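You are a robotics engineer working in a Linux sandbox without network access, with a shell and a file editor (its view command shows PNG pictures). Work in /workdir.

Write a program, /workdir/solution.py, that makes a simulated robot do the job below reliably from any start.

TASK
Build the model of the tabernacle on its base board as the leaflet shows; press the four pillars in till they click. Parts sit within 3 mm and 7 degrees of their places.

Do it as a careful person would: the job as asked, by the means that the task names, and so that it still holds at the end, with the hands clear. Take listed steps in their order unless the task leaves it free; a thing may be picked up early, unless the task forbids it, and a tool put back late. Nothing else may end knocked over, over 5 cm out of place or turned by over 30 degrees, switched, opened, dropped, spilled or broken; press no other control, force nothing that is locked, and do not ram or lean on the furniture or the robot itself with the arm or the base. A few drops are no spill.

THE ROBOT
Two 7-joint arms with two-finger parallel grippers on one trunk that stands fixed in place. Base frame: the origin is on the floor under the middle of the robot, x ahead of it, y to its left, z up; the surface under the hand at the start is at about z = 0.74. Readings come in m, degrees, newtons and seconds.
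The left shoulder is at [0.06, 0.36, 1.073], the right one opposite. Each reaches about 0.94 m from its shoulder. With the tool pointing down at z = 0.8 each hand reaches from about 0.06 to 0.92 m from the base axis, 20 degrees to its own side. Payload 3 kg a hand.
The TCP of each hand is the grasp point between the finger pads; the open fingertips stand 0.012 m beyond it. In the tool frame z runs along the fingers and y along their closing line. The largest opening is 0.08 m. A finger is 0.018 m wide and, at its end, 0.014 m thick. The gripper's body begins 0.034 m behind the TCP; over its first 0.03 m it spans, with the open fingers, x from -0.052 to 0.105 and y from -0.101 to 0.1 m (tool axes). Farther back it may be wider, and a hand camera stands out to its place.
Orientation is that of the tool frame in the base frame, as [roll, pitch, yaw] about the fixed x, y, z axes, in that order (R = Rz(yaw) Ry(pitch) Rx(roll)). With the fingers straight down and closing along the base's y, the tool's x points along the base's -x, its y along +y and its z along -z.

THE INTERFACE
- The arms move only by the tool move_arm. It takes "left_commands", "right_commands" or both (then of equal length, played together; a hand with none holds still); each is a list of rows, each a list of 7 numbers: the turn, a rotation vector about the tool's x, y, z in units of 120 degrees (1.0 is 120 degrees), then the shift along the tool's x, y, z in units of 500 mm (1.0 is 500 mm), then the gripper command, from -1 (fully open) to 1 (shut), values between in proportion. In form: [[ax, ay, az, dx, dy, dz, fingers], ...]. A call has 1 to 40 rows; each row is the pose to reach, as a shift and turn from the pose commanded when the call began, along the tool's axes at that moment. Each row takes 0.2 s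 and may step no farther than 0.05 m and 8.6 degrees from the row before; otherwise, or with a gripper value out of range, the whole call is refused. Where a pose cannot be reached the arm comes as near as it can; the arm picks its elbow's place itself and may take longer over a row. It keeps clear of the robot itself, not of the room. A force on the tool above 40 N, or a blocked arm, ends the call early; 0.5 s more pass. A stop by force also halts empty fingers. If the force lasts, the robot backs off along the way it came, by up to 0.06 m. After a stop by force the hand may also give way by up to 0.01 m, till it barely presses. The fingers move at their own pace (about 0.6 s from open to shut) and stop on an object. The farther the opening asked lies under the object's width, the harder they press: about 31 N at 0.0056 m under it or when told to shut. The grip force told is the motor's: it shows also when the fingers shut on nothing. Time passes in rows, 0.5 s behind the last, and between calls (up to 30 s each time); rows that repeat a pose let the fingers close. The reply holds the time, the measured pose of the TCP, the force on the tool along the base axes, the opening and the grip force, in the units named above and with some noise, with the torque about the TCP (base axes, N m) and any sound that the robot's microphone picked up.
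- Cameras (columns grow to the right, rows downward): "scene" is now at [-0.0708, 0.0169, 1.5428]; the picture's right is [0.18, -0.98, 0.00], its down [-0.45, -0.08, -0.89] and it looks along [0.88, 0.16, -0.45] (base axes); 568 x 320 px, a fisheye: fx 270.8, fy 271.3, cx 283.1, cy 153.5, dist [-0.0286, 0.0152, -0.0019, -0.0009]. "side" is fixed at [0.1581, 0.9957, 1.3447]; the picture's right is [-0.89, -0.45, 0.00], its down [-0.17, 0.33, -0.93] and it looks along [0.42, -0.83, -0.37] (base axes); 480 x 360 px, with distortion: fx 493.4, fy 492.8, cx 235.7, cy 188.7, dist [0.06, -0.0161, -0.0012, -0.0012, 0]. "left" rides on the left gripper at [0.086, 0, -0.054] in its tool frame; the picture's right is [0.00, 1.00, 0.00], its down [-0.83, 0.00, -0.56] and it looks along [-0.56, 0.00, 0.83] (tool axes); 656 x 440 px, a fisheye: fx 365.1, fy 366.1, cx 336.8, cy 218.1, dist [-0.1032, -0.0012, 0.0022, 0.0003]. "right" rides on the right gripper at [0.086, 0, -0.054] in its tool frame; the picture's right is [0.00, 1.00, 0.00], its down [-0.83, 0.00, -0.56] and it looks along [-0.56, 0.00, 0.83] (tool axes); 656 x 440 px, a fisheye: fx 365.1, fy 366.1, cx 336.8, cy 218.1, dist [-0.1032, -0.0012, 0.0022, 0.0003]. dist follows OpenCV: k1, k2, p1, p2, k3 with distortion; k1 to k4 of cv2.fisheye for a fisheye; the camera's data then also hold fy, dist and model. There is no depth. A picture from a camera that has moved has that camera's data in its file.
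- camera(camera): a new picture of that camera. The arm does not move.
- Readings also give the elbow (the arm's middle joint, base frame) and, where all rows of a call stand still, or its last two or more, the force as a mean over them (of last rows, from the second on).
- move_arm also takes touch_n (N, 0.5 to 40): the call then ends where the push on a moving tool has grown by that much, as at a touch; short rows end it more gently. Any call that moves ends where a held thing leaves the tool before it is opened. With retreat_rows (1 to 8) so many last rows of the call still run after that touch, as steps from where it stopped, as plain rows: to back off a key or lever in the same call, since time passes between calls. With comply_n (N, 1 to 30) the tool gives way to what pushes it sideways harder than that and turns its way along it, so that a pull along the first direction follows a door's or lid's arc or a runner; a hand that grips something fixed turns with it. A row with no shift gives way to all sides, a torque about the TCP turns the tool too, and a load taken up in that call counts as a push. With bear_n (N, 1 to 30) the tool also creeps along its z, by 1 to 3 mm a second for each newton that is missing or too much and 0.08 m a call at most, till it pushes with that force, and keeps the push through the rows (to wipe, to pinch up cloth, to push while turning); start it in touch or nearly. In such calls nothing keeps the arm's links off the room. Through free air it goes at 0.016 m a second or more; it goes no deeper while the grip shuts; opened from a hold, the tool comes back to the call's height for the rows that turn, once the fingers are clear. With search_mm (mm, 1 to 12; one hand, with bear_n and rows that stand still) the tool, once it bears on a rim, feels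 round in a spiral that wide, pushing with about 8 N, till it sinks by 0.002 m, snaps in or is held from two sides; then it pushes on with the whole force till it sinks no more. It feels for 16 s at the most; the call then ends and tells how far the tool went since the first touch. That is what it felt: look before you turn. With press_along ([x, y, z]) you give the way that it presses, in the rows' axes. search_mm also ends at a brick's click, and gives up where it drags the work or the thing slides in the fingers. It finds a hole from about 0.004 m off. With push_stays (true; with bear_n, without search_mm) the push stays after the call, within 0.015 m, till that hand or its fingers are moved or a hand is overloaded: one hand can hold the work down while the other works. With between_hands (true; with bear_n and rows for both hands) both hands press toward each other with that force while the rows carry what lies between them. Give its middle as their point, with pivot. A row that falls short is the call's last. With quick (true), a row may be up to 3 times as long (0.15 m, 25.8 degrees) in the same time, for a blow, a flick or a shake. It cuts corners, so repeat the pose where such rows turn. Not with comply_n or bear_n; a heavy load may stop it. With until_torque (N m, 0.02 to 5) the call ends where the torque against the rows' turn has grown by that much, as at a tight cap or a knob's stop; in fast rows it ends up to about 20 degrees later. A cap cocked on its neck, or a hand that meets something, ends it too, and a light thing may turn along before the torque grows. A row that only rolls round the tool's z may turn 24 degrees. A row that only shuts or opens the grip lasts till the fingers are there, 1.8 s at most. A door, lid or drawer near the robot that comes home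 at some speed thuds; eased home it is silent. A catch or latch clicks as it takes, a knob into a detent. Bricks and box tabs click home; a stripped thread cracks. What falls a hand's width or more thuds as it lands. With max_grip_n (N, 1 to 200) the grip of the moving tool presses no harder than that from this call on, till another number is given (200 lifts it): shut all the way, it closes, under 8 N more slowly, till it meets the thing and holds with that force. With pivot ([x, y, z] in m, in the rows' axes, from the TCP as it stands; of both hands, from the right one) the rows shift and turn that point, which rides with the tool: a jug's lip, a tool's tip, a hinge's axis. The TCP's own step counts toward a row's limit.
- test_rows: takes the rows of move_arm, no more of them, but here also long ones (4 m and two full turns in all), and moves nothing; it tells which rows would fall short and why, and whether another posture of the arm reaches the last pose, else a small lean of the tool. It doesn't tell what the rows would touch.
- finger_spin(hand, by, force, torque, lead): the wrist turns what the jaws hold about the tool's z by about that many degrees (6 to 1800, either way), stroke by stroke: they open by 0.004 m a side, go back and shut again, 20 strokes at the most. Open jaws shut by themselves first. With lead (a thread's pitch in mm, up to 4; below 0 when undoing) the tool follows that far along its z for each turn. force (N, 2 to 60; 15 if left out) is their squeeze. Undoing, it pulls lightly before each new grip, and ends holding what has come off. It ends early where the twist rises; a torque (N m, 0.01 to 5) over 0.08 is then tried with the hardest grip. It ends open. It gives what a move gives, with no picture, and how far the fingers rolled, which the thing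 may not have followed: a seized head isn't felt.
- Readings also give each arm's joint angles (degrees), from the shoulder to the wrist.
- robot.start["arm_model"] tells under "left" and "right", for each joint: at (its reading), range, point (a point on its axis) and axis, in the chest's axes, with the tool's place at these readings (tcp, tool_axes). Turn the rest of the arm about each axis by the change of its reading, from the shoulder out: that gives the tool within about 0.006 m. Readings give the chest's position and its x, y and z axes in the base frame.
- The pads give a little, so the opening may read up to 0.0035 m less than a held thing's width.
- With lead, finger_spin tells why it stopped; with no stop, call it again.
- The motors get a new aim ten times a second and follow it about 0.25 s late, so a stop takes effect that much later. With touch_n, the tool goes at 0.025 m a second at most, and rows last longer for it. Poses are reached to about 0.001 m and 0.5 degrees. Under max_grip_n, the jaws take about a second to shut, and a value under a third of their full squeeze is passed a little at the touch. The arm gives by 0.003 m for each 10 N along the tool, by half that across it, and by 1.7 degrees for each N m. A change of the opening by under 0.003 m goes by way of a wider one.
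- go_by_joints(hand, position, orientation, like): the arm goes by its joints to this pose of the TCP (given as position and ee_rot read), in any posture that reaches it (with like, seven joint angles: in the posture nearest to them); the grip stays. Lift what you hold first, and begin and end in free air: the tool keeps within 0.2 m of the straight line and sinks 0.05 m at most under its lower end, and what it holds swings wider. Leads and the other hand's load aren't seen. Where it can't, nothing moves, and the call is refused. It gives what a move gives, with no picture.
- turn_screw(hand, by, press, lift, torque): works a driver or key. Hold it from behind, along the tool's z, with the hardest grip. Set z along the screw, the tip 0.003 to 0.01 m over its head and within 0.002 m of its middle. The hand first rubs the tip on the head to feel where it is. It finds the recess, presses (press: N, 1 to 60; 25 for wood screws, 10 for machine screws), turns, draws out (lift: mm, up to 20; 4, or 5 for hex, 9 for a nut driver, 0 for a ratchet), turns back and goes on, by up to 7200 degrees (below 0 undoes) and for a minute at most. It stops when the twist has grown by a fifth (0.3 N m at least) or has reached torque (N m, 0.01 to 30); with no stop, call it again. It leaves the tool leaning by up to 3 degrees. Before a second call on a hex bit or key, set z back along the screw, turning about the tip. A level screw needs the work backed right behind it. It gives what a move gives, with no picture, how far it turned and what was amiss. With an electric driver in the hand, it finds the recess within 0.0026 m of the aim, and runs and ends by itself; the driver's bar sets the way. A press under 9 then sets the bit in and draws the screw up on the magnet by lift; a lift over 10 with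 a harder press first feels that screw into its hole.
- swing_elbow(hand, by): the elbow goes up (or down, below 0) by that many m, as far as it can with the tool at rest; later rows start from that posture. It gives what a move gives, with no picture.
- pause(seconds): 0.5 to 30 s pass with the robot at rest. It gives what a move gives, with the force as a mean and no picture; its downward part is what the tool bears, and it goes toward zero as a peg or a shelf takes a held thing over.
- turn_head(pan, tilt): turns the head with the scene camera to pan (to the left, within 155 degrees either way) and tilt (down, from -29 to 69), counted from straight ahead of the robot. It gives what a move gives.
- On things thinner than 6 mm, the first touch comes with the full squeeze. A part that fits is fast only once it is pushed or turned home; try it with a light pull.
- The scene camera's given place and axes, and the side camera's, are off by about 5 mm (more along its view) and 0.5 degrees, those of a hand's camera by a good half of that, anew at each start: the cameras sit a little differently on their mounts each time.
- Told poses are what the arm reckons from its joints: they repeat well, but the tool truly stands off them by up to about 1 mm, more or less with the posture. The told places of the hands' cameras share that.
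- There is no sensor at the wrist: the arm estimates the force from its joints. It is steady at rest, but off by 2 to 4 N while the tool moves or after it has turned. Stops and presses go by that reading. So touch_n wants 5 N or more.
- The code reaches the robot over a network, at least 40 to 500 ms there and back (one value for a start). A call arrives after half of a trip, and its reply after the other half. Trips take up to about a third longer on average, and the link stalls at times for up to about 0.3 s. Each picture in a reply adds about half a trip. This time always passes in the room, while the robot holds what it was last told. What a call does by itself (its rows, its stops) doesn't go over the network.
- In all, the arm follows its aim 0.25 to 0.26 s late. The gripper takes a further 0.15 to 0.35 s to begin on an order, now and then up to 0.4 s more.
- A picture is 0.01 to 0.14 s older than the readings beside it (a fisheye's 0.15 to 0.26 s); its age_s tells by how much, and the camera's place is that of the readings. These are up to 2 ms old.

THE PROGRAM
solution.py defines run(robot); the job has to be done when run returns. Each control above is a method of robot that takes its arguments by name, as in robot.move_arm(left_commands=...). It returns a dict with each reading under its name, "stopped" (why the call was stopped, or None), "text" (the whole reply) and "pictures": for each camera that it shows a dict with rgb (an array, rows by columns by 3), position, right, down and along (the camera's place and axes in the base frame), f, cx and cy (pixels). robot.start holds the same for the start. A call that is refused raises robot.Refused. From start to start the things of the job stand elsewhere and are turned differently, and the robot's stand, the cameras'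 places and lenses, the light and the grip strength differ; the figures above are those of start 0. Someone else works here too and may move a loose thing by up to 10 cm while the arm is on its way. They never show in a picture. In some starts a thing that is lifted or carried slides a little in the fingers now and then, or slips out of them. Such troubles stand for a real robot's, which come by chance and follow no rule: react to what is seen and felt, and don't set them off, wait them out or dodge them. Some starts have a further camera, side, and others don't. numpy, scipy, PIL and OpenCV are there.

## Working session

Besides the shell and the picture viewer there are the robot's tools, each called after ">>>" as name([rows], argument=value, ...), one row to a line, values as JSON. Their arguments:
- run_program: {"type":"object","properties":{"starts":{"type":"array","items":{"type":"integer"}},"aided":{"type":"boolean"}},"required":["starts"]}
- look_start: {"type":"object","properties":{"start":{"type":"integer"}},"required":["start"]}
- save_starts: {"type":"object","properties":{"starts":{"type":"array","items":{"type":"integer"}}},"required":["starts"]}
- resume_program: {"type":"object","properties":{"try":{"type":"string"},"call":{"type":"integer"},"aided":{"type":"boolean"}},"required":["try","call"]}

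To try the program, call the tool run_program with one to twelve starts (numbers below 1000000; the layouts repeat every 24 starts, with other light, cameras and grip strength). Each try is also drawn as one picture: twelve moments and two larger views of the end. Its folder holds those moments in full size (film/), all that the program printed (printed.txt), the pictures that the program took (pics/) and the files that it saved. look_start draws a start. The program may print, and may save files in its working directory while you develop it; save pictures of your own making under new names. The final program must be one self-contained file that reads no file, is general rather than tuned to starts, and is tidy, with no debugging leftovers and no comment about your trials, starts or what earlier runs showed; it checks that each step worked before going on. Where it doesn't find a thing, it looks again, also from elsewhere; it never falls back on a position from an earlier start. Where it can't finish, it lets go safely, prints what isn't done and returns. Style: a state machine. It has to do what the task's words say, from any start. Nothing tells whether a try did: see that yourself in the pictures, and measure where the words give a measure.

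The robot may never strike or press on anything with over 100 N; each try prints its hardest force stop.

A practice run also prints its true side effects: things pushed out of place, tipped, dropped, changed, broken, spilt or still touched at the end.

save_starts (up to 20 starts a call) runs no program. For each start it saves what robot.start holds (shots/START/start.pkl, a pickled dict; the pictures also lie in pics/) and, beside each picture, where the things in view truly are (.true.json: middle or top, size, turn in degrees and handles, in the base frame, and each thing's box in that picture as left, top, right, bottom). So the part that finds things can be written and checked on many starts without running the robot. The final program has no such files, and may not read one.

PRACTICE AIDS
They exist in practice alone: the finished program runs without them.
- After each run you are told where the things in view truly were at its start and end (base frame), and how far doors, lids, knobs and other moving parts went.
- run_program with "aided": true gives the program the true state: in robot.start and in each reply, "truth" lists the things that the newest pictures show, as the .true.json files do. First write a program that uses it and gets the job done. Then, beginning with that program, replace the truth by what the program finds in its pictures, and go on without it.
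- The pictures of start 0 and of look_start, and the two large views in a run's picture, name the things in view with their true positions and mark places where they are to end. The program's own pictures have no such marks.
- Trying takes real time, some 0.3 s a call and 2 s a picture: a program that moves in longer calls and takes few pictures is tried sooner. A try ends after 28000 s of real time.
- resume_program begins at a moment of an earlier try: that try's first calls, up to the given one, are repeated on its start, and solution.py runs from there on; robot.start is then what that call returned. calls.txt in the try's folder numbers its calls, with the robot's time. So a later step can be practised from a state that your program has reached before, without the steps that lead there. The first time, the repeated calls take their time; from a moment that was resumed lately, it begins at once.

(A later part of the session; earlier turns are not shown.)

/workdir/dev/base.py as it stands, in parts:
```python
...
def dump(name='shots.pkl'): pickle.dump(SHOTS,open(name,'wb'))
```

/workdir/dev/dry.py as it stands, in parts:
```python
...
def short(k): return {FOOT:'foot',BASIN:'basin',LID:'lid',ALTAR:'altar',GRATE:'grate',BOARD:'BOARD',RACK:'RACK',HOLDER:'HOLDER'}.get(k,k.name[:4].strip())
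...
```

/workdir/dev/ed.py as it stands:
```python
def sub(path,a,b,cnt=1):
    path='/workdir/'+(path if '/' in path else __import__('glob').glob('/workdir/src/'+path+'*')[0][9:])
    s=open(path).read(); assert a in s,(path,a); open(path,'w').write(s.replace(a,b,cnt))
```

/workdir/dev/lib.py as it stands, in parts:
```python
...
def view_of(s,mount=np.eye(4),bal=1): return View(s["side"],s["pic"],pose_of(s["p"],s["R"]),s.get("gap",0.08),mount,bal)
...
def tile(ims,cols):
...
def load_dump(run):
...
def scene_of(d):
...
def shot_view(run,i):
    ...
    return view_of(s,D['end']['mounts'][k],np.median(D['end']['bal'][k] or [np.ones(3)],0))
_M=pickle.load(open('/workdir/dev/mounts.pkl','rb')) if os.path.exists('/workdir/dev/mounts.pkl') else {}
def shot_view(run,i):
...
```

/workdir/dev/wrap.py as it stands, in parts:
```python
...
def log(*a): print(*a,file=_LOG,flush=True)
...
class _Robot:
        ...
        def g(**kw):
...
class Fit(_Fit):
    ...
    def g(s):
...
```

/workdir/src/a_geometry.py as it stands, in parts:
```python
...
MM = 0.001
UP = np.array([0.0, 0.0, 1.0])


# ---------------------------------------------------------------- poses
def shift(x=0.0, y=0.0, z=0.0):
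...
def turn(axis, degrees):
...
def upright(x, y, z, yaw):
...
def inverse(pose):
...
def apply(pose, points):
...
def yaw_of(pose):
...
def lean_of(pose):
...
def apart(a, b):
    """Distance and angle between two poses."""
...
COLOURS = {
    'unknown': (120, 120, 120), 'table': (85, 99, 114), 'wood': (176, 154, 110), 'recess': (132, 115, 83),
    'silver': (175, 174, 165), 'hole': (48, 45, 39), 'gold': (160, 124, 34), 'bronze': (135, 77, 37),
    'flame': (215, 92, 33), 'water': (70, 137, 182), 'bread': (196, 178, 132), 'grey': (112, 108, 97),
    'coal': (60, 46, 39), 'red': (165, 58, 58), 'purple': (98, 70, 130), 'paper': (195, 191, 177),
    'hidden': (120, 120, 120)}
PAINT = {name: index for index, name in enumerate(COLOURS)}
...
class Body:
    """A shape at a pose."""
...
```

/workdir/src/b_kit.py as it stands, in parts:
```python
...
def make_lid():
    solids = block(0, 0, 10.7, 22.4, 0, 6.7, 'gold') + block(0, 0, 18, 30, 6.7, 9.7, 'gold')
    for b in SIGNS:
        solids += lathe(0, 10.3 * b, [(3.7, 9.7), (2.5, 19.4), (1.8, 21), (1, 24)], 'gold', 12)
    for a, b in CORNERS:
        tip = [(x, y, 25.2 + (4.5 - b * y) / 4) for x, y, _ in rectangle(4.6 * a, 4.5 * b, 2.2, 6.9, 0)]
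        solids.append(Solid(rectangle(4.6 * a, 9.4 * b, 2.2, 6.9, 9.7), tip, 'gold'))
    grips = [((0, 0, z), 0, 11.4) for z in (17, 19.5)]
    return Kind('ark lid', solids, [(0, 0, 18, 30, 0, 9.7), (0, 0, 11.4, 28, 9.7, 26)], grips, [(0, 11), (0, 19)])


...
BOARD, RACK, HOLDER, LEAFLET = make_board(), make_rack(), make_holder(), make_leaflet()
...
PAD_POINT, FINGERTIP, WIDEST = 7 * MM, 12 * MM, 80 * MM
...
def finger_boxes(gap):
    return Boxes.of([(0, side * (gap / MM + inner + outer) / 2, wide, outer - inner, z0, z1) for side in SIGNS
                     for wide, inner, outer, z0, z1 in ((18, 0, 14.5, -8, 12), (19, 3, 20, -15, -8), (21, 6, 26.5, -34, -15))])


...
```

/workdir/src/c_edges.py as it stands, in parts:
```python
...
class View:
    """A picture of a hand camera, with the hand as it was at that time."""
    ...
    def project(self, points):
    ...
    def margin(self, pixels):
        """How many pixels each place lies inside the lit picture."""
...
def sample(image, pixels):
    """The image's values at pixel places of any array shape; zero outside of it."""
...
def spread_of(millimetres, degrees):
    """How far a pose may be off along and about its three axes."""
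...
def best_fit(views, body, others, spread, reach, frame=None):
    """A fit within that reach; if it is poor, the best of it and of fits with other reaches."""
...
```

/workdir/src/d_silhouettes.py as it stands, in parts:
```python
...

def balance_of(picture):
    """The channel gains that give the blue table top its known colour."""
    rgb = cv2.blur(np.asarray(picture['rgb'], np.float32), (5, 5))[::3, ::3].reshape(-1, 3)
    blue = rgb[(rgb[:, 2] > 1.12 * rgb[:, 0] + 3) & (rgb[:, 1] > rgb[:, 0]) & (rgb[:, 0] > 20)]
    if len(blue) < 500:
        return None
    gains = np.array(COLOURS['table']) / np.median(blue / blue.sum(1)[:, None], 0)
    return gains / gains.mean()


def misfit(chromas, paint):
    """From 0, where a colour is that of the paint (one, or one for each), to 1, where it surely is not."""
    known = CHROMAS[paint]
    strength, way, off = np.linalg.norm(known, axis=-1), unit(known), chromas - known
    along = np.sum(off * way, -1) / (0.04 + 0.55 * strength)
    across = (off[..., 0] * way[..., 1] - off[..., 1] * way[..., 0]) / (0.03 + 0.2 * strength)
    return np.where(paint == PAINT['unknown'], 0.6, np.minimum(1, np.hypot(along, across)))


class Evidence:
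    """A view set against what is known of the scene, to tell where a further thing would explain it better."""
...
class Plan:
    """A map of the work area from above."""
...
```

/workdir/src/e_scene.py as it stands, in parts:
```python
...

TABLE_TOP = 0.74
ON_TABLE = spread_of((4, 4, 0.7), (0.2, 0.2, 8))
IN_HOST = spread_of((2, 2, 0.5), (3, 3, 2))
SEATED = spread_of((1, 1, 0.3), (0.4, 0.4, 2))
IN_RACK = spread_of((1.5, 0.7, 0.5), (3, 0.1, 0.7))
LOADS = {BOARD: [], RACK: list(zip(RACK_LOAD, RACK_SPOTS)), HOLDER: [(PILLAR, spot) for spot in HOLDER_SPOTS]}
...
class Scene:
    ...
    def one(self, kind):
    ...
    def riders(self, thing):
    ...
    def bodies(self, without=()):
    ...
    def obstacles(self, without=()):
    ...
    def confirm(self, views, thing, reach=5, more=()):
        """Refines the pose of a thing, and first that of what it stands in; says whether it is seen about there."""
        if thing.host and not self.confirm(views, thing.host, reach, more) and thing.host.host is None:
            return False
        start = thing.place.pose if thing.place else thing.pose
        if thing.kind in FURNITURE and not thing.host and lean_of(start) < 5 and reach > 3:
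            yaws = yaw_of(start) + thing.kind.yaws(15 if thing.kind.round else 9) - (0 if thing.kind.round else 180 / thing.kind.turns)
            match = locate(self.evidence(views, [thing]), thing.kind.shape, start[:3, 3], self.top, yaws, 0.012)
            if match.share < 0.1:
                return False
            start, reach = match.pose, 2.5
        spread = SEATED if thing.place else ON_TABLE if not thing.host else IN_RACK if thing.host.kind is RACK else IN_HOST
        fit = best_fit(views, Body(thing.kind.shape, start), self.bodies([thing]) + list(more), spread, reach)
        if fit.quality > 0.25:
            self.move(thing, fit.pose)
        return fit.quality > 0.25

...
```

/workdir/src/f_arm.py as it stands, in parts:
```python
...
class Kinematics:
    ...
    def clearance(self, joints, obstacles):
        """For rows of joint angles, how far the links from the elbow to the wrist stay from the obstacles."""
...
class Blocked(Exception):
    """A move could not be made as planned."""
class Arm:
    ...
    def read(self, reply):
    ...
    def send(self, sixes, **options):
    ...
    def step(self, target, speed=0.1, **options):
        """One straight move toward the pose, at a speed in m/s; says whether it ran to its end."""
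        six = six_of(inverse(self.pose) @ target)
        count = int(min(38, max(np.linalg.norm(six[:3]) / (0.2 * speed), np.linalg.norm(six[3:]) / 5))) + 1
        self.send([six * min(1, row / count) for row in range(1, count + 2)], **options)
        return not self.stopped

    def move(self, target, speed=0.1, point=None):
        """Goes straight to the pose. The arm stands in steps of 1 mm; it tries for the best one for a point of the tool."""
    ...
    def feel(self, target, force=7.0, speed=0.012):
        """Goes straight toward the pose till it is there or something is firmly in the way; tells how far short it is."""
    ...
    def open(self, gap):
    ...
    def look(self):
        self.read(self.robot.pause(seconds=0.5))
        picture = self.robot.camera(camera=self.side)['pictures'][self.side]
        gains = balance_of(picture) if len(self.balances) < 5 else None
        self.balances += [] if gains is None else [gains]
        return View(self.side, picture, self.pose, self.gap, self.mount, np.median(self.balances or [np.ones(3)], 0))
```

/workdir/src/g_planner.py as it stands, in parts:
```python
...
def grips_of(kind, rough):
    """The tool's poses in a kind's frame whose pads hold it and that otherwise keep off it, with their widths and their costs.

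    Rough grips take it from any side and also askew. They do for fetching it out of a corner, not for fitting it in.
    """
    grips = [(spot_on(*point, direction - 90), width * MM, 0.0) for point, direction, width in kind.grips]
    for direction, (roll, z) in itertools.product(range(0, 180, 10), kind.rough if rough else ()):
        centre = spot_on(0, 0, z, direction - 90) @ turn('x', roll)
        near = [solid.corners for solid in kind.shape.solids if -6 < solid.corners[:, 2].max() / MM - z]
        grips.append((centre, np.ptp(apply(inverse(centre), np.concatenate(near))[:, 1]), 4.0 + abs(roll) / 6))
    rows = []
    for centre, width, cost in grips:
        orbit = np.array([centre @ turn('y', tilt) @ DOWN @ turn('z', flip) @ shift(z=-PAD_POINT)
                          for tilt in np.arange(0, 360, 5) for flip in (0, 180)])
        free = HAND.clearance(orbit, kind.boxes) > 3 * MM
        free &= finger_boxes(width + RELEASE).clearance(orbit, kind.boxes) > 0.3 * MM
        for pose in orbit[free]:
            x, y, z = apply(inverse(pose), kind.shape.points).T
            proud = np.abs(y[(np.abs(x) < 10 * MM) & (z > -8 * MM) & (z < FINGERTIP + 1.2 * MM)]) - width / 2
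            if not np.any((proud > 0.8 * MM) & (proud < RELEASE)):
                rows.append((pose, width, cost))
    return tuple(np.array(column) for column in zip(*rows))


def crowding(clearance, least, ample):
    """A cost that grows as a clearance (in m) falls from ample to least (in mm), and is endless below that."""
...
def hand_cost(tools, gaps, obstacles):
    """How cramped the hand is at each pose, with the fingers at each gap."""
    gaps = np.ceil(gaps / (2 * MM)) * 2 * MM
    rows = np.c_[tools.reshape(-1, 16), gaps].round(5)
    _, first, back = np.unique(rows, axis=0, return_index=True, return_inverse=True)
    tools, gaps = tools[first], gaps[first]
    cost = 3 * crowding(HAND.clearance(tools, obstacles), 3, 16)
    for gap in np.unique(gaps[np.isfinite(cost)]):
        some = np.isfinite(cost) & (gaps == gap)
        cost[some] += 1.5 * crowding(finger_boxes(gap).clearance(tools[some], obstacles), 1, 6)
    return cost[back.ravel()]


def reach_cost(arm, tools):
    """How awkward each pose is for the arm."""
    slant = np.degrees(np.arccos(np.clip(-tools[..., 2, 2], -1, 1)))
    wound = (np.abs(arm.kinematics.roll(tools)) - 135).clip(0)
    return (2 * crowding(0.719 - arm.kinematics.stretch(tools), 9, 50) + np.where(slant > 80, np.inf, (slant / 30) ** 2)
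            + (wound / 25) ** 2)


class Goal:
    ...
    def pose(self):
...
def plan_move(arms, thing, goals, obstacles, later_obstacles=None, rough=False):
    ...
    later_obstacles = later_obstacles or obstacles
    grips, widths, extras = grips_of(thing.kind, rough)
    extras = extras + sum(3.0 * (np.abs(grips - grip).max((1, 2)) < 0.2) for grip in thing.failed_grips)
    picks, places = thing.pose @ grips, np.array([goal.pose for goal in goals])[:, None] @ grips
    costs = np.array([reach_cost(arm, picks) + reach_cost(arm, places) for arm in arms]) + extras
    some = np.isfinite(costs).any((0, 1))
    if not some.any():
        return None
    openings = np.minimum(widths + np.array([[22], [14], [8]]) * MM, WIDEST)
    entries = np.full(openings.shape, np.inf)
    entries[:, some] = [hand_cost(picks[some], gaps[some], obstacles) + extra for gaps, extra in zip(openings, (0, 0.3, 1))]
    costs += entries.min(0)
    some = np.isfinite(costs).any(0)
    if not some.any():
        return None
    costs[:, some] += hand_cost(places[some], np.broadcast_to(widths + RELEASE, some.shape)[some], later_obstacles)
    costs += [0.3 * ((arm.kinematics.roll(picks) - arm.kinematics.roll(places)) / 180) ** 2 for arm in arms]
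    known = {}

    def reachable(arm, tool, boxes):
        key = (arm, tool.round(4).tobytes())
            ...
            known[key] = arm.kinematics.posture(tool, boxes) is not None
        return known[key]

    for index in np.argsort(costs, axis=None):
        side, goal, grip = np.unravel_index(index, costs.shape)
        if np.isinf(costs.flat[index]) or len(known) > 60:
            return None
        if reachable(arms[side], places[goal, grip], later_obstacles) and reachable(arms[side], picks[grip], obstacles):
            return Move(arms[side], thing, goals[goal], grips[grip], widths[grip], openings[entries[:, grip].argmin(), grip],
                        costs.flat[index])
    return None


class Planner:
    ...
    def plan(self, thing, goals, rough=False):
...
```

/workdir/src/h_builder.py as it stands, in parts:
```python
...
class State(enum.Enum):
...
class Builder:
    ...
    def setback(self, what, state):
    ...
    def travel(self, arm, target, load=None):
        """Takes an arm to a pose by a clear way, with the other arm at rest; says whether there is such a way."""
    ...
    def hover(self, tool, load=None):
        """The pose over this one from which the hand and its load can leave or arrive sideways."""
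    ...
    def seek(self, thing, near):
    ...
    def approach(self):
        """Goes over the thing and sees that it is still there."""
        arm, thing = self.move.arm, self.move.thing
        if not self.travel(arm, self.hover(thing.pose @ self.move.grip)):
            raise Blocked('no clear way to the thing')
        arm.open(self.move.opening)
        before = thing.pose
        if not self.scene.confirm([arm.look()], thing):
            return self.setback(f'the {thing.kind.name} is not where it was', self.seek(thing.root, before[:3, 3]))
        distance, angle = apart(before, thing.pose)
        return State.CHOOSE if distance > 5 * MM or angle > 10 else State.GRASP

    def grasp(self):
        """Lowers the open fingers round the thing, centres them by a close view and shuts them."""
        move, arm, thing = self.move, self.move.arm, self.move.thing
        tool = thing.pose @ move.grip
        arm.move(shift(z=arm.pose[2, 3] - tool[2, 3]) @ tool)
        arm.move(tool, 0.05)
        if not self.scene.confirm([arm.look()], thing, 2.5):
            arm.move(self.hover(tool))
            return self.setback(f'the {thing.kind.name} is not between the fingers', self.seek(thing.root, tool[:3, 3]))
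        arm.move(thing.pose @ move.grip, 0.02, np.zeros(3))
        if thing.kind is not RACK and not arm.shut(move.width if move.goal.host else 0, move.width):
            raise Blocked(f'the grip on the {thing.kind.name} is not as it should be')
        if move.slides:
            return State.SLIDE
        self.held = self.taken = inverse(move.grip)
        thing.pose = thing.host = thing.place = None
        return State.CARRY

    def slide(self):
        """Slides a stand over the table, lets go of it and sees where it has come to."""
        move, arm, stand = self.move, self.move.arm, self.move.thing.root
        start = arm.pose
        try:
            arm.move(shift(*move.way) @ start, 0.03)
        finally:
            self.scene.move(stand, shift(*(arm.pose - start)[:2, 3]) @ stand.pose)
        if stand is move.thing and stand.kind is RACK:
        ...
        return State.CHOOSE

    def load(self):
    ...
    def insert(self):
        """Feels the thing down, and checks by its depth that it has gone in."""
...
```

```bash
cd /workdir; export OMP_NUM_THREADS=1 OPENBLAS_NUM_THREADS=1; python3 dev/lg.py 024_start95 385 420 f | cut -c1-420; python3 dev/lg.py 024_start94 370 400 f | cut -c1-320;  python3 dev/lg.py 024_start92 440 470 f | cut -c1-320; python3 dev/pics.py 024_start85 "0,1,2" 3 0.7 b
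```

```text
GRASP 389 |p68 ark lid r2 q0.66 [-0.2 -0.1 0] [0 0 0.2] n148; shut 0.0 for 28.0; SETBACK a move ended early: the grip on the ark lid is not as it should be;
RECOVER 395
SEARCH 397 |p69 |p70 locate share 0.58;
CHOOSE 404 => right ark lid ASIDE cost 12.1 slant 25 open 28/50 at [889. -515. 740] to [615. -20 740] (4s);
APPROACH 404 |p71 locate share 0.53; ark lid r2 q0.65 [-0.9 -0.9 0.1] [0 0 4.6] n156;
GRASP 410 |p72 ark lid r2 q0.55 [-1.3 -0.6 0] [0 0 1.9] n150; ark lid r1 q0.56 [-0.5 -0.3 0] [0 0 1.5] n146; ark lid r4 q0.55 [-0.9 -0.5 0.2] [0 0 2.] n148; shut 10.5 for 28.0;
CARRY 418 |p73 ark lid hand r2 q0.13 [-0.1 0 0] [0 0 0] n100; ark lid hand r4 q0.12 [-1. 0 0.8] [0 1.9 0] n102; ark lid hand r4 q0.11 [-3.3 -0.1 0.7] [0 -7.9 0] n109; ark lid hand r4 q0.05 [0 0 0.1] [0 0.2 0] n136; ark lid hand r4 q0.03 [-0.1 0 -0.1] [0 0.2 0] n150;

CHOOSE 371 => right ark lid ASIDE cost 8.0 slant 20 open 16/38 at [651. -529. 740] to [567. -107. 740] (6s);
APPROACH 371 |p64 locate share 0.53; ark lid r2 q0.60 [0 0.7 0] [0 0 -0.6] n156; ark lid r1 q0.59 [-0.1 0.8 0] [0 0 -0.6] n156; ark lid r4 q0.60 [-0.1 0.7 0] [0 0 -0.4] n154;
GRASP 377 |p65 ark lid r2 q0.58 [-0.3 0.5 0] [0 0 1.5] n137; ark lid r1 q0.57 [-0.3 0.6 0] [0 0 1.5] n137; ark lid r4 q0.59 [-0.3 0.5 0] [0 0 1.5] n137; shut 11.0 for 15.7;
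CARRY 383 SETBACK the ark lid left the hand;
RECOVER 384
SEARCH 386 |p66 |p67 locate share 0.63;
CHOOSE 397 => right ark lid seat cost 4.9 slant 20 open 11/33 at [652. -530 740] to [736.9 -43.4 773.4] (1s);
APPROACH 397 |p68 locate share 0.59; ark lid r2 q0.67 [-0.1 -1.9 0.5] [0 0 -1.] n152;

SLIDE 441 |p77 B r7 q0.87 [0.2 0.4 -0.2] [0.1 0 0.3] n808;
CHOOSE 447 => right pillar seat cost 0.1 slant 5 open 14/36 at [719.1 -439.5 742.3] to [736.8 -61.8 758.9] (1s);
APPROACH 447 |p78 pillar holder r5 q0.90 [0 0 -0.1] [0 0 0] n110; pillar r5 q0.66 [0.1 -0.7 -0.1] [-0.2 -0.1 0] n82;
GRASP 451 |p79 pillar holder r2 q0.88 [0 -0.1 0.2] [0 0 0] n109; pillar r2 q0.70 [0.4 -0.4 -0.1] [0.1 0.1 0] n112; shut 13.7 for 14.0;
CARRY 457 SETBACK the pillar left the hand;
RECOVER 458
SEARCH 460 |p80 |p81 |p82 |p83 |p84 |p85 |p86 |p87 SETBACK the pillar is not found;
```

View /workdir/v/m.png

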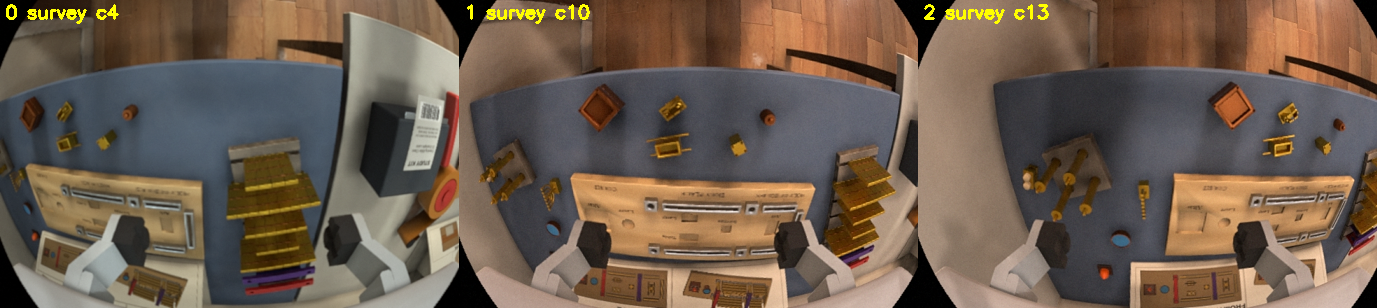

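```bash
cd /workdir; export OMP_NUM_THREADS=1 OPENBLAS_NUM_THREADS=1; cat > /tmp/g.py <<'EOF'
import sys; sys.path.insert(0,'dev')
from dry import *
run='024_start85'; D=load_dump(run); print(D['end']['bal'],D['end']['low'],D['end']['high'])
for s in D['shots']: print(balance_of(s['pic']), np.median(s['pic']['rgb'][150:170,300:340].reshape(-1,3),0))
V=[shot_view(run,i) for i in range(3)]
ev=[Evidence(v,[]) for v in V]; plan=Plan(ev,0.74,[PAINT['table']])
cv2.imwrite('v/m.png',cv2.resize(np.uint8(np.c_[plan.gain*400,plan.count*60].clip(0,255)),None,fx=1.4,fy=1.4))
EOF
python3 /tmp/g.py
```

```text
[[], [array([0.929, 1.028, 1.043])]] [ 0.524 -0.089] [0.794 0.214]
[0.929 1.028 1.043] [70. 73. 84.]
None [60. 58. 47.]
None [61. 61. 66.]
```

View /workdir/v/m.png

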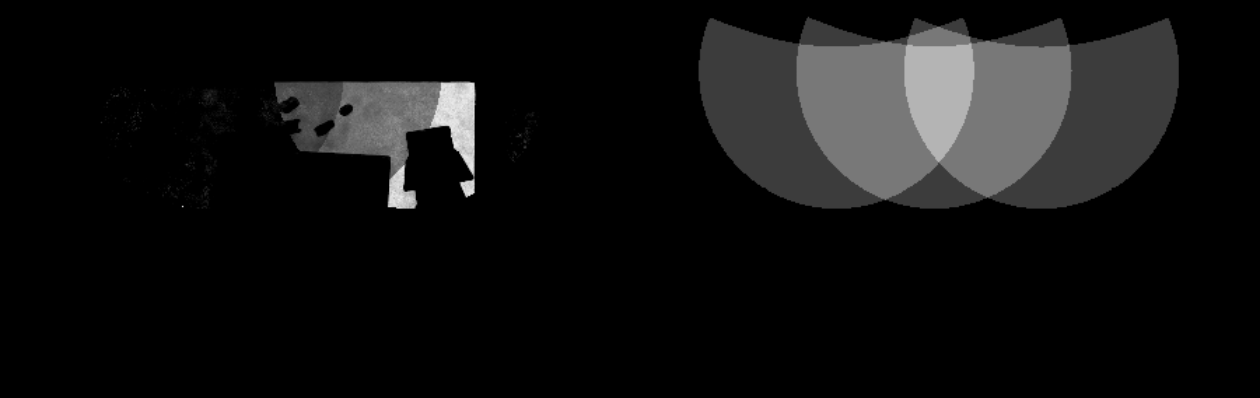

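```bash
cd /workdir; export OMP_NUM_THREADS=1 OPENBLAS_NUM_THREADS=1; cat > /tmp/g.py <<'EOF'
import sys; sys.path.insert(0,'dev')
from dry import *
ims=[]
for run,I in (('024_start95',(68,72,73)),('024_start94',(65,)),('024_start92',(80,81))):
    D=load_dump(run)
    for i in I:
        s=D['shots'][i]; g=s['state']['move']['grip']; print(run,i,g[:3,3]*1e3,'closing',g[:3,1],'z',g[:3,2],[ (t['name'],t['centre'],t['yaw'],t['tilt']) for t in s['truth'] if 'lid' in t['name'] or ('pillar' in t['name'] and t.get('tilt'))])
        ims.append(cv2.resize(np.ascontiguousarray(s['pic']['rgb'][...,::-1]),None,fx=0.8,fy=0.8))
cv2.imwrite('v/m.png',tile(ims,3))
EOF
python3 /tmp/g.py
```

```text
024_start95 68 [ 2.562 -1.479 25.344] closing [0.5   0.866 0.   ] z [-0.366  0.211 -0.906] [('winged ark lid', [0.861, -0.5, 0.753], -13.0, 0)]
024_start95 72 [ 2.78   1.012 25.344] closing [ 0.342 -0.94  -0.   ] z [-0.397 -0.145 -0.906] [('winged ark lid', [0.89, -0.515, 0.753], 113.0, 0)]
024_start95 73 [ 2.78   1.012 25.344] closing [ 0.342 -0.94  -0.   ] z [-0.397 -0.145 -0.906] [('winged ark lid', [0.627, -0.016, 0.765], 111.0, 0)]
024_start94 65 [ 0.416 -2.358 25.578] closing [-0.985 -0.174 -0.   ] z [-0.059  0.337 -0.94 ] [('winged ark lid', [0.652, -0.528, 0.753], -37.0, 0)]
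024_start92 80 [ 0.431 -0.431 70.973] closing [0.707 0.707 0.   ] z [-0.062  0.062 -0.996] [('winged ark lid', [0.692, -0.018, 0.786], 89.0, 0)]
024_start92 81 [ 0.431 -0.431 70.973] closing [0.707 0.707 0.   ] z [-0.062  0.062 -0.996] [('winged ark lid', [0.692, -0.018, 0.786], 89.0, 0)]
```

View /workdir/v/m.png

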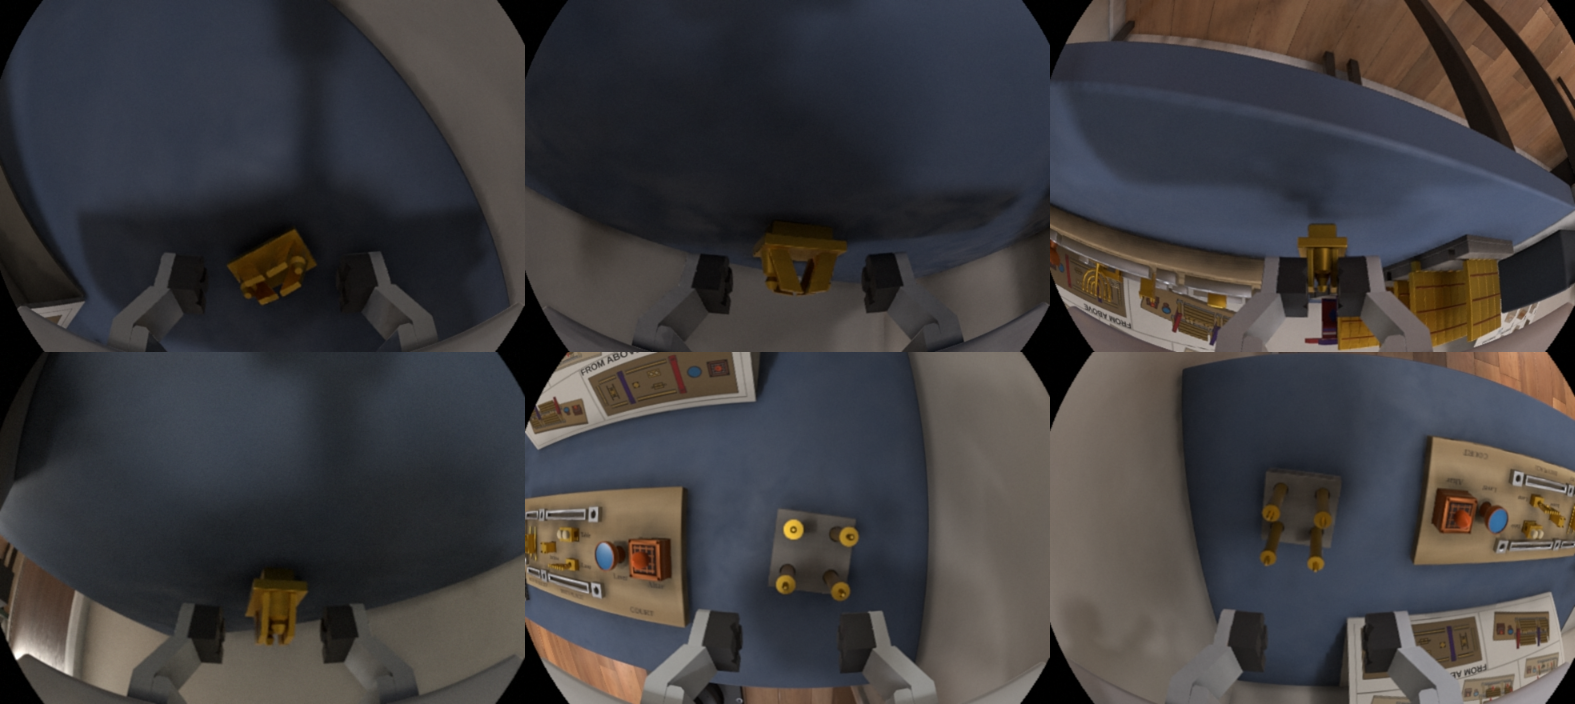

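```bash
cd /workdir; cat > /tmp/e3.py <<'EOF'
import sys; sys.path.insert(0,'/workdir/dev')
from ed import sub
sub('b', "grips, [(0, 11), (0, 19)])", "grips, [(0, 10.5)])")
sub('b', "((18, 0, 14.5, -8, 12),", "((18, 0, 14.1, -8, 12),")
s=open('/workdir/src/d_silhouettes.py').read()
a=s.index('def balance_of'); b=s.index('def misfit')
s=s[:a]+'''def balance_of(view):
    """The channel gains that give the table top, the bluest large area where the table stands, its known colour."""
    pixels = view.project(np.mgrid[0.57:0.95:0.004, -0.58:0.16:0.004, TABLE_TOP:1:1].reshape(3, -1).T)
    rgb = sample(cv2.blur(view.rgb, (5, 5)), pixels[view.margin(pixels) > 10])
    rgb = rgb[rgb.min(1) > 20]
    if len(rgb) < 2000:
        return None
    blueness = np.log(rgb[:, 2] / rgb[:, 0])
    level = np.percentile(blueness, 88)
    for _ in range(3):
        table = np.abs(blueness - level) < 0.08
        level = np.median(blueness[table])
    gains = np.array(COLOURS['table']) / np.median(rgb[table] / rgb[table].sum(1)[:, None], 0)
    return gains / gains.mean()


'''+s[b:]
open('/workdir/src/d_silhouettes.py','w').write(s)
sub('e', "TABLE_TOP = 0.74\n", "")
sub('a', "UP = np.array([0.0, 0.0, 1.0])\n", "UP = np.array([0.0, 0.0, 1.0])\nTABLE_TOP = 0.74\n")
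sub('f', '''        gains = balance_of(picture) if len(self.balances) < 5 else None
''', '''        gains = balance_of(View(self.side, picture, self.pose, self.gap, self.mount, 1)) if len(self.balances) < 5 else None
''')
# eased rows
sub('f', '''        self.send([six * min(1, row / count) for row in range(1, count + 2)], **options)
''', '''        parts = np.minimum(1, np.arange(1, count + 2) / count)
        self.send(np.outer(parts if options else parts ** 2 * (3 - 2 * parts), six), **options)
''')
sub('f', "One straight move toward the pose, at a speed in m/s; says whether it ran to its end.", "One straight move toward the pose at a speed in m/s, eased unless it feels its way; says whether it ran to its end.")
sub('h', "arm.move(shift(*move.way) @ start, 0.03)", "arm.move(shift(*move.way) @ start, 0.012)")
# panels lean
sub('e', '''        if thing.host and not self.confirm(views, thing.host, reach, more) and thing.host.host is None:
            return False
        start = thing.place.pose if thing.place else thing.pose
''', '''        if thing.host and not self.confirm(views, thing.host, reach, more) and thing.host.host is None:
            return False
        return self.refine(views, thing, reach, more)

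    def refine(self, views, thing, reach=5, more=()):
        """Refines the pose of one thing; a panel may lean either way in its groove of the rack."""
        start = thing.place.pose if thing.place else thing.pose
''')
sub('e', '''        spread = SEATED if thing.place else ON_TABLE if not thing.host else IN_RACK if thing.host.kind is RACK else IN_HOST
        fit = best_fit(views, Body(thing.kind.shape, start), self.bodies([thing]) + list(more), spread, reach)
''', '''        others, spread = self.bodies([thing]) + list(more), SEATED if thing.place else IN_HOST if thing.host else ON_TABLE
        if thing.host and thing.host.kind is RACK:
            starts = [upright(*start[:3, 3], yaw_of(start)) @ turn('x', lean) for lean in (0, -4, 4)] if reach > 3 else [start]
            fit = max((Fit(views, Body(thing.kind.shape, pose), others, IN_RACK, 2.5) for pose in starts), key=lambda fit: fit.quality)
        else:
            fit = best_fit(views, Body(thing.kind.shape, start), others, spread, reach)
''')
sub('e', "IN_RACK = spread_of((1.5, 0.7, 0.5), (3, 0.1, 0.7))", "IN_RACK = spread_of((1.5, 0.5, 0.5), (2, 0.1, 0.7))")
# planner: openings
sub('g', '''    gaps = np.ceil(gaps / (2 * MM)) * 2 * MM
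''', '')
sub('g', "crowding(finger_boxes(gap).clearance(tools[some], obstacles), 1, 6)", "crowding(finger_boxes(gap).clearance(tools[some], obstacles), 0.4, 6)")
sub('g', '''        grips.append((centre, np.ptp(apply(inverse(centre), np.concatenate(near))[:, 1]), 4.0 + abs(roll) / 6))
''', '''        width = np.ptp(apply(inverse(centre), np.concatenate(near))[:, 1])
        grips.append((centre, np.ceil(width / (2 * MM)) * 2 * MM, 4.0 + abs(roll) / 6))
''')
sub('g', '''def reach_cost(arm, tools):''', '''def entry_cost(tools, widths, obstacles):
    """How cramped the hand is round a thing at each pose with the best opening of the fingers, and that opening."""
    costs, best = np.full(len(tools), np.inf), np.zeros(len(tools))
    for spare, extra in ((22, 0), (14, 0.3), (8, 1), (5, 1.6), (2.6, 2.4)):
        some, openings = np.flatnonzero(costs > extra), np.minimum(widths + spare * MM, WIDEST)
        cost = hand_cost(tools[some], openings[some], obstacles) + extra if len(some) else costs[some]
        better = cost < costs[some]
        costs[some[better]], best[some[better]] = cost[better], openings[some[better]]
    return costs, best


def reach_cost(arm, tools):''')
sub('g', '''    openings = np.minimum(widths + np.array([[22], [14], [8]]) * MM, WIDEST)
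    entries = np.full(openings.shape, np.inf)
    entries[:, some] = [hand_cost(picks[some], gaps[some], obstacles) + extra for gaps, extra in zip(openings, (0, 0.3, 1))]
    costs += entries.min(0)
''', '''    entries, openings = np.full((2, len(grips)), np.inf)
    entries[some], openings[some] = entry_cost(picks[some], widths[some], obstacles)
    costs += entries
''')
sub('g', '''widths[grip], openings[entries[:, grip].argmin(), grip],
                        costs.flat[index])''', '''widths[grip], openings[grip], costs.flat[index])''')
sub('h', '''        arm, thing = self.move.arm, self.move.thing
        if not self.travel(arm, self.hover(thing.pose @ self.move.grip)):
            raise Blocked('no clear way to the thing')
        arm.open(self.move.opening)
        before = thing.pose
        if not self.scene.confirm([arm.look()], thing):
            return self.setback(f'the {thing.kind.name} is not where it was', self.seek(thing.root, before[:3, 3]))
        distance, angle = apart(before, thing.pose)
        return State.CHOOSE if distance > 5 * MM or angle > 10 else State.GRASP
''', '''        scene, move, arm, thing = self.scene, self.move, self.move.arm, self.move.thing
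        if not self.travel(arm, self.hover(thing.pose @ move.grip)):
            raise Blocked('no clear way to the thing')
        arm.open(move.opening)
        before, views = thing.pose, [arm.look()]
        if not scene.confirm(views, thing):
            return self.setback(f'the {thing.kind.name} is not where it was', self.seek(thing.root, before[:3, 3]))
        for other in scene.riders(scene.one(RACK)):
            if other.host and other is not thing and np.linalg.norm((other.pose - thing.pose)[:2, 3]) < 0.045:
                scene.refine(views, other)
        (cost,), (opening,) = entry_cost((thing.pose @ move.grip)[None], np.array([move.width]), scene.obstacles([thing]))
        distance, angle = apart(before, thing.pose)
        if distance > 5 * MM or angle > 10 or np.isinf(cost):
            return self.setback(f'the {thing.kind.name} does not stand as it was seen', State.CHOOSE)
        if opening != move.opening:
            move.opening = opening
            arm.open(opening)
        return State.GRASP
''')
sub('h', '''        arm.move(shift(z=arm.pose[2, 3] - tool[2, 3]) @ tool)
        arm.move(tool, 0.05)
        if not self''', '''        rise = thing.pose[:3, 2] if lean_of(thing.pose) < 10 else UP
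        arm.move(shift(*(arm.pose - tool)[2, 3] * rise) @ tool, 0.05, None if move.opening > move.width + 6 * MM else np.zeros(3))
        if arm.feel(tool, speed=0.025) > 2.5 * MM:
            raise Blocked(f'the fingers do not get round the {thing.kind.name}')
        if not self''')
EOF
python3 /tmp/e3.py; export OMP_NUM_THREADS=1 OPENBLAS_NUM_THREADS=1; cat > /tmp/g.py <<'EOF'
import sys; sys.path.insert(0,'dev')
from dry import *
import glob,os
for run in sorted(glob.glob('runs/02[34]_*')):
    run=os.path.basename(run); D=pickle.load(open('runs/'+run+'/dump.pkl','rb')); out=run
    for k,side in enumerate(('right','left')):
        S=[s for s in D['shots'] if s['side']==side][:5]; G=[]
        for s in S:
            s['pic']['rgb']=cv2.imdecode(s['pic']['rgb'],1); G.append(balance_of(view_of(s)))
        n=sum(g is None for g in G); G=np.array([g for g in G if g is not None]); old=D['end']['bal'][k]
        out+=' | %s old %s spread %.2f none %d'%(np.median(G,0).round(2),np.median(old,0).round(2) if old else None,np.ptp(G,axis=0).max(),n)
    print(out)
EOF
python3 /tmp/g.py
```

```text
023_start72 | [1.01 1.03 0.97] old [1.   1.03 0.98] spread 0.02 none 0 | [0.98 1.03 0.98] old [0.98 1.03 0.99] spread 0.02 none 0
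023_start73 | [0.99 1.03 0.98] old [0.98 1.03 0.98] spread 0.02 none 0 | [0.99 1.03 0.98] old [0.99 1.03 0.98] spread 0.02 none 0
023_start74 | [0.95 1.03 1.02] old [0.95 1.03 1.02] spread 0.02 none 0 | [0.99 1.02 0.98] old [0.99 1.02 0.98] spread 0.02 none 0
023_start75 | [1.04 1.   0.96] old [1.03 1.   0.97] spread 0.01 none 0 | [1.04 1.01 0.95] old [1.03 1.01 0.96] spread 0.02 none 0
023_start77 | [0.98 1.03 0.98] old [0.98 1.03 0.99] spread 0.02 none 0 | [1.02 1.   0.97] old [1.02 1.   0.98] spread 0.01 none 0
023_start79 | [0.91 1.03 1.06] old [0.93 1.03 1.04] spread 0.01 none 0 | [0.96 1.02 1.02] old [0.97 1.02 1.02] spread 0.02 none 0
023_start80 | [0.95 1.04 1.01] old [0.95 1.04 1.01] spread 0.02 none 0 | [0.98 1.03 0.99] old [0.98 1.03 0.99] spread 0.02 none 0
023_start81 | [1.01 1.03 0.96] old [1.01 1.03 0.96] spread 0.02 none 0 | [0.99 1.03 0.98] old [0.98 1.03 0.99] spread 0.02 none 0
023_start82 | [1.   1.03 0.98] old [0.99 1.03 0.99] spread 0.02 none 0 | [1.01 1.03 0.95] old [1.01 1.03 0.96] spread 0.02 none 0
023_start83 | [1.03 1.03 0.94] old [1.02 1.03 0.94] spread 0.02 none 0 | [0.99 1.04 0.97] old [0.98 1.04 0.97] spread 0.01 none 0
024_start84 | [1.03 1.04 0.94] old [1.02 1.04 0.95] spread 0.02 none 0 | [1.05 1.04 0.91] old [1.04 1.04 0.92] spread 0.02 none 0
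024_start85 | [0.88 1.03 1.09] old None spread 0.00 none 0 | [0.92 1.03 1.05] old [0.93 1.03 1.04] spread 0.00 none 0
024_start86 | [0.99 1.03 0.98] old [0.98 1.03 0.99] spread 0.02 none 0 | [0.96 1.03 1.  ] old [0.96 1.03 1.01] spread 0.02 none 0
024_start87 | [1.01 1.02 0.97] old [1.   1.02 0.98] spread 0.01 none 0 | [0.99 1.03 0.98] old [0.98 1.03 0.99] spread 0.02 none 0
024_start89 | [1.07 1.   0.93] old [1.07 1.   0.94] spread 0.02 none 0 | [1.02 1.01 0.97] old [1.01 1.01 0.98] spread 0.01 none 0
024_start90 | [0.98 1.03 0.99] old [0.98 1.03 0.99] spread 0.01 none 0 | [0.96 1.03 1.01] old [0.96 1.03 1.01] spread 0.02 none 0
024_start92 | [0.99 1.03 0.98] old [0.99 1.03 0.98] spread 0.02 none 0 | [0.93 1.02 1.04] old [0.94 1.02 1.04] spread 0.02 none 0
024_start93 | [1.01 1.04 0.95] old [1.   1.04 0.96] spread 0.02 none 0 | [1.04 1.02 0.93] old [1.04 1.02 0.94] spread 0.02 none 0
024_start94 | [0.98 1.01 1.01] old [0.97 1.01 1.02] spread 0.02 none 0 | [0.99 1.02 0.99] old [0.99 1.02 0.99] spread 0.01 none 0
024_start95 | [1.   1.04 0.96] old [0.99 1.04 0.97] spread 0.03 none 0 | [1.   1.04 0.96] old [0.99 1.04 0.97] spread 0.01 none 0
```

```bash
cd /workdir; export OMP_NUM_THREADS=1 OPENBLAS_NUM_THREADS=1; cat > dev/t31.py <<'EOF'
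import sys; sys.path.insert(0,'dev')
from dry import *
for run in sys.argv[1:]:
    D=load_dump(run); I=[i for i,s in enumerate(D['shots']) if s['tag']=='inspect']
    if not I: continue
    V=[shot_view(run,i) for i in I]; sc=scene_of(D['end']); out=run+' %d'%len(I)
    for t in sc.things:
        if t.place:
            f=Fit(V,Body(t.kind.shape,t.place.pose),sc.bodies([t]),SEATED,1.8)
            out+=' %s %.2f/%d'%(short(t.kind),f.quality,sum(o.worth.sum() for o in f.outlines))
    print(out)
EOF
python3 dev/t31.py 024_start84 024_start86 024_start90 024_start94 024_start95; python3 - <<'EOF'
import sys; sys.path.insert(0,'/workdir/dev')
from lib import *
D=load_dump('024_start95'); print([i for i,s in enumerate(D['shots']) if s['tag']=='inspect'])
EOF
```

```text
024_start84 3 shor 0.91/112 long 0.91/168 end 0.90/132 shor 0.74/114 long 0.67/304 purp 0.83/397 red 0.69/338 pill 0.72/58 pill 0.79/50 pill 0.61/61 pill 0.56/71 altar 0.72/273 foot 0.00/0 lamp 0.80/272 show 0.73/255 ince 0.84/114 ark 0.59/97 grate 0.61/229 basin 0.46/334 lid 0.73/91
024_start86 3 shor 0.87/105 long 0.88/180 end 0.87/133 shor 0.63/124 long 0.78/244 purp 0.75/347 red 0.61/387 pill 0.54/85 pill 0.53/52 pill 0.75/62 pill 0.62/59 altar 0.75/322 foot 0.00/0 lamp 0.75/274 show 0.66/261 ince 0.76/128 ark 0.65/85 grate 0.50/240 basin 0.43/360 lid 0.62/82
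024_start90 3 shor 0.58/144 long 0.87/204 end 0.89/145 shor 0.87/92 long 0.74/254 purp 0.80/353 red 0.67/429 pill 0.56/87 pill 0.78/48 pill 0.59/61 pill 0.57/78 altar 0.68/338 foot 0.00/0 lamp 0.74/277 show 0.75/259 ince 0.78/124 ark 0.59/73 grate 0.55/228 basin 0.41/357 lid 0.66/82
024_start94 3 shor 0.87/129 long 0.83/102 end 0.88/124 shor 0.69/105 long 0.77/211 purp 0.76/356 red 0.59/342 pill 0.52/85 pill 0.71/40 pill 0.48/50 pill 0.77/48 altar 0.79/286 foot 0.00/0 lamp 0.72/264 show 0.67/258 ince 0.78/119 ark 0.59/81 grate 0.62/234 basin 0.56/319 lid 0.63/99
024_start95 3 shor 0.93/109 long 0.91/177 end 0.92/130 shor 0.78/101 long 0.81/223 purp 0.84/348 red 0.65/335 pill 0.47/74 pill 0.80/52 pill 0.50/77 pill 0.82/56 altar 0.83/255 foot 0.00/0 lamp 0.80/259 show 0.76/243 ince 0.84/119 ark 0.46/34 grate 0.65/208 basin 0.56/331 lid 0.70/101
[155, 156, 157]
```

```bash
cd /workdir; grep -n "left the hand\|left the tool" -B4 -A3 runs/018_start11/log.txt | cut -c1-200; grep -n "left the tool" runs/024*/log.txt | cut -c1-250; grep -n "heard: thud" -r runs/*/log.txt | head; python3 - <<'EOF'
import sys; sys.path.insert(0,'/workdir/dev')
from lib import *
D=load_dump('018_start11')
for i,s in enumerate(D['shots']):
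    t=[t for t in s['truth'] or [] if 'foot' in t['name']]
    if t and i>15: print(i,s['call'],s['tag'],t[0]['centre'],t[0]['tilt'],s['p'])
EOF
```

```text
81-   pic 25 call 118
82-   fit laver foot  r6 q0.77 [0.1 0.2 0.6] [0.  0.  1.5] n105
83-   shut 16.9 for 18.0
84-CARRY call 121 t 208
85:   call 124 go_by_joints stopped: stopped (right hand): the held thing left the tool; the commanded pose is now the measured
86:SETBACK the laver foot left the hand
87-RECOVER call 124 t 213
88:   call 125 move_arm stopped: stopped in row 1 (right hand): the held thing left the tool; the commanded pose is now the
89-SEARCH call 126 t 217
90-   pic 26 call 129
91-   pic 27 call 132
16 65 calibrate [0.563, 0.207, 0.753] 0 [ 0.667 -0.071  0.898]
17 68 calibrate [0.563, 0.207, 0.753] 0 [ 0.733 -0.135  0.873]
18 73 calibrate [0.563, 0.207, 0.753] 0 [ 0.717 -0.11   0.871]
19 78 approach [0.563, 0.207, 0.753] 0 [ 0.802 -0.456  0.799]
20 82 grasp [0.563, 0.207, 0.753] 0 [ 0.801 -0.454  0.765]
21 91 carry [0.563, 0.207, 0.753] 0 [ 0.73  -0.267  0.8  ]
22 98 align [0.563, 0.207, 0.753] 0 [ 0.729 -0.266  0.787]
23 108 check [0.563, 0.207, 0.753] 0 [ 0.729 -0.266  0.816]
24 114 approach [0.563, 0.207, 0.753] 0 [0.563 0.209 0.794]
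25 118 grasp [0.563, 0.207, 0.753] 0 [0.564 0.205 0.758]
26 129 search [0.731, -0.148, 0.773] 0 [ 0.69  -0.214  0.947]
27 132 search [0.731, -0.148, 0.773] 0 [ 0.668 -0.214  0.973]
28 136 approach [0.731, -0.148, 0.773] 0 [ 0.753 -0.372  0.797]
29 140 grasp [0.731, -0.148, 0.773] 0 [ 0.752 -0.371  0.762]
30 151 carry [0.731, -0.148, 0.773] 0 [ 0.754 -0.121  0.807]
31 158 align [0.731, -0.148, 0.773] 0 [ 0.755 -0.121  0.785]
32 172 align [0.731, -0.148, 0.773] 0 [ 0.755 -0.121  0.784]
33 184 align [0.731, -0.148, 0.773] 0 [ 0.755 -0.121  0.785]
34 198 align [0.731, -0.148, 0.773] 0 [ 0.755 -0.121  0.784]
35 205 align [0.731, -0.148, 0.773] 0 [ 0.755 -0.122  0.784]
36 215 check [0.731, -0.148, 0.773] 0 [ 0.754 -0.121  0.812]
37 221 approach [0.731, -0.148, 0.773] 0 [ 0.598 -0.265  0.804]
38 225 grasp [0.731, -0.148, 0.773] 0 [ 0.596 -0.265  0.769]
39 236 carry [0.731, -0.148, 0.773] 0 [ 0.736 -0.066  0.805]
40 242 align [0.731, -0.148, 0.773] 0 [ 0.736 -0.066  0.791]
41 252 check [0.731, -0.148, 0.773] 0 [ 0.736 -0.066  0.82 ]
42 257 approach [0.731, -0.148, 0.773] 0 [0.598 0.065 0.793]
43 260 search [0.731, -0.148, 0.773] 0 [0.557 0.064 0.948]
44 263 search [0.731, -0.148, 0.773] 0 [0.535 0.064 0.972]
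45 267 approach [0.731, -0.148, 0.773] 0 [0.579 0.111 0.789]
46 271 grasp [0.731, -0.148, 0.773] 0 [0.579 0.112 0.764]
47 282 carry [0.731, -0.148, 0.773] 0 [0.738 0.009 0.799]
48 289 align [0.731, -0.148, 0.773] 0 [0.74  0.011 0.787]
49 296 align [0.731, -0.148, 0.773] 0 [0.739 0.012 0.786]
50 303 align [0.731, -0.148, 0.773] 0 [0.74  0.012 0.786]
51 313 check [0.731, -0.148, 0.773] 0 [0.739 0.014 0.808]
52 318 approach [0.731, -0.148, 0.773] 0 [ 0.582 -0.073  0.813]
53 322 grasp [0.731, -0.148, 0.773] 0 [ 0.578 -0.073  0.784]
54 331 carry [0.731, -0.148, 0.773] 0 [ 0.716 -0.118  0.818]
55 338 align [0.731, -0.148, 0.773] 0 [ 0.713 -0.119  0.806]
56 349 check [0.731, -0.148, 0.773] 0 [ 0.714 -0.119  0.829]
```

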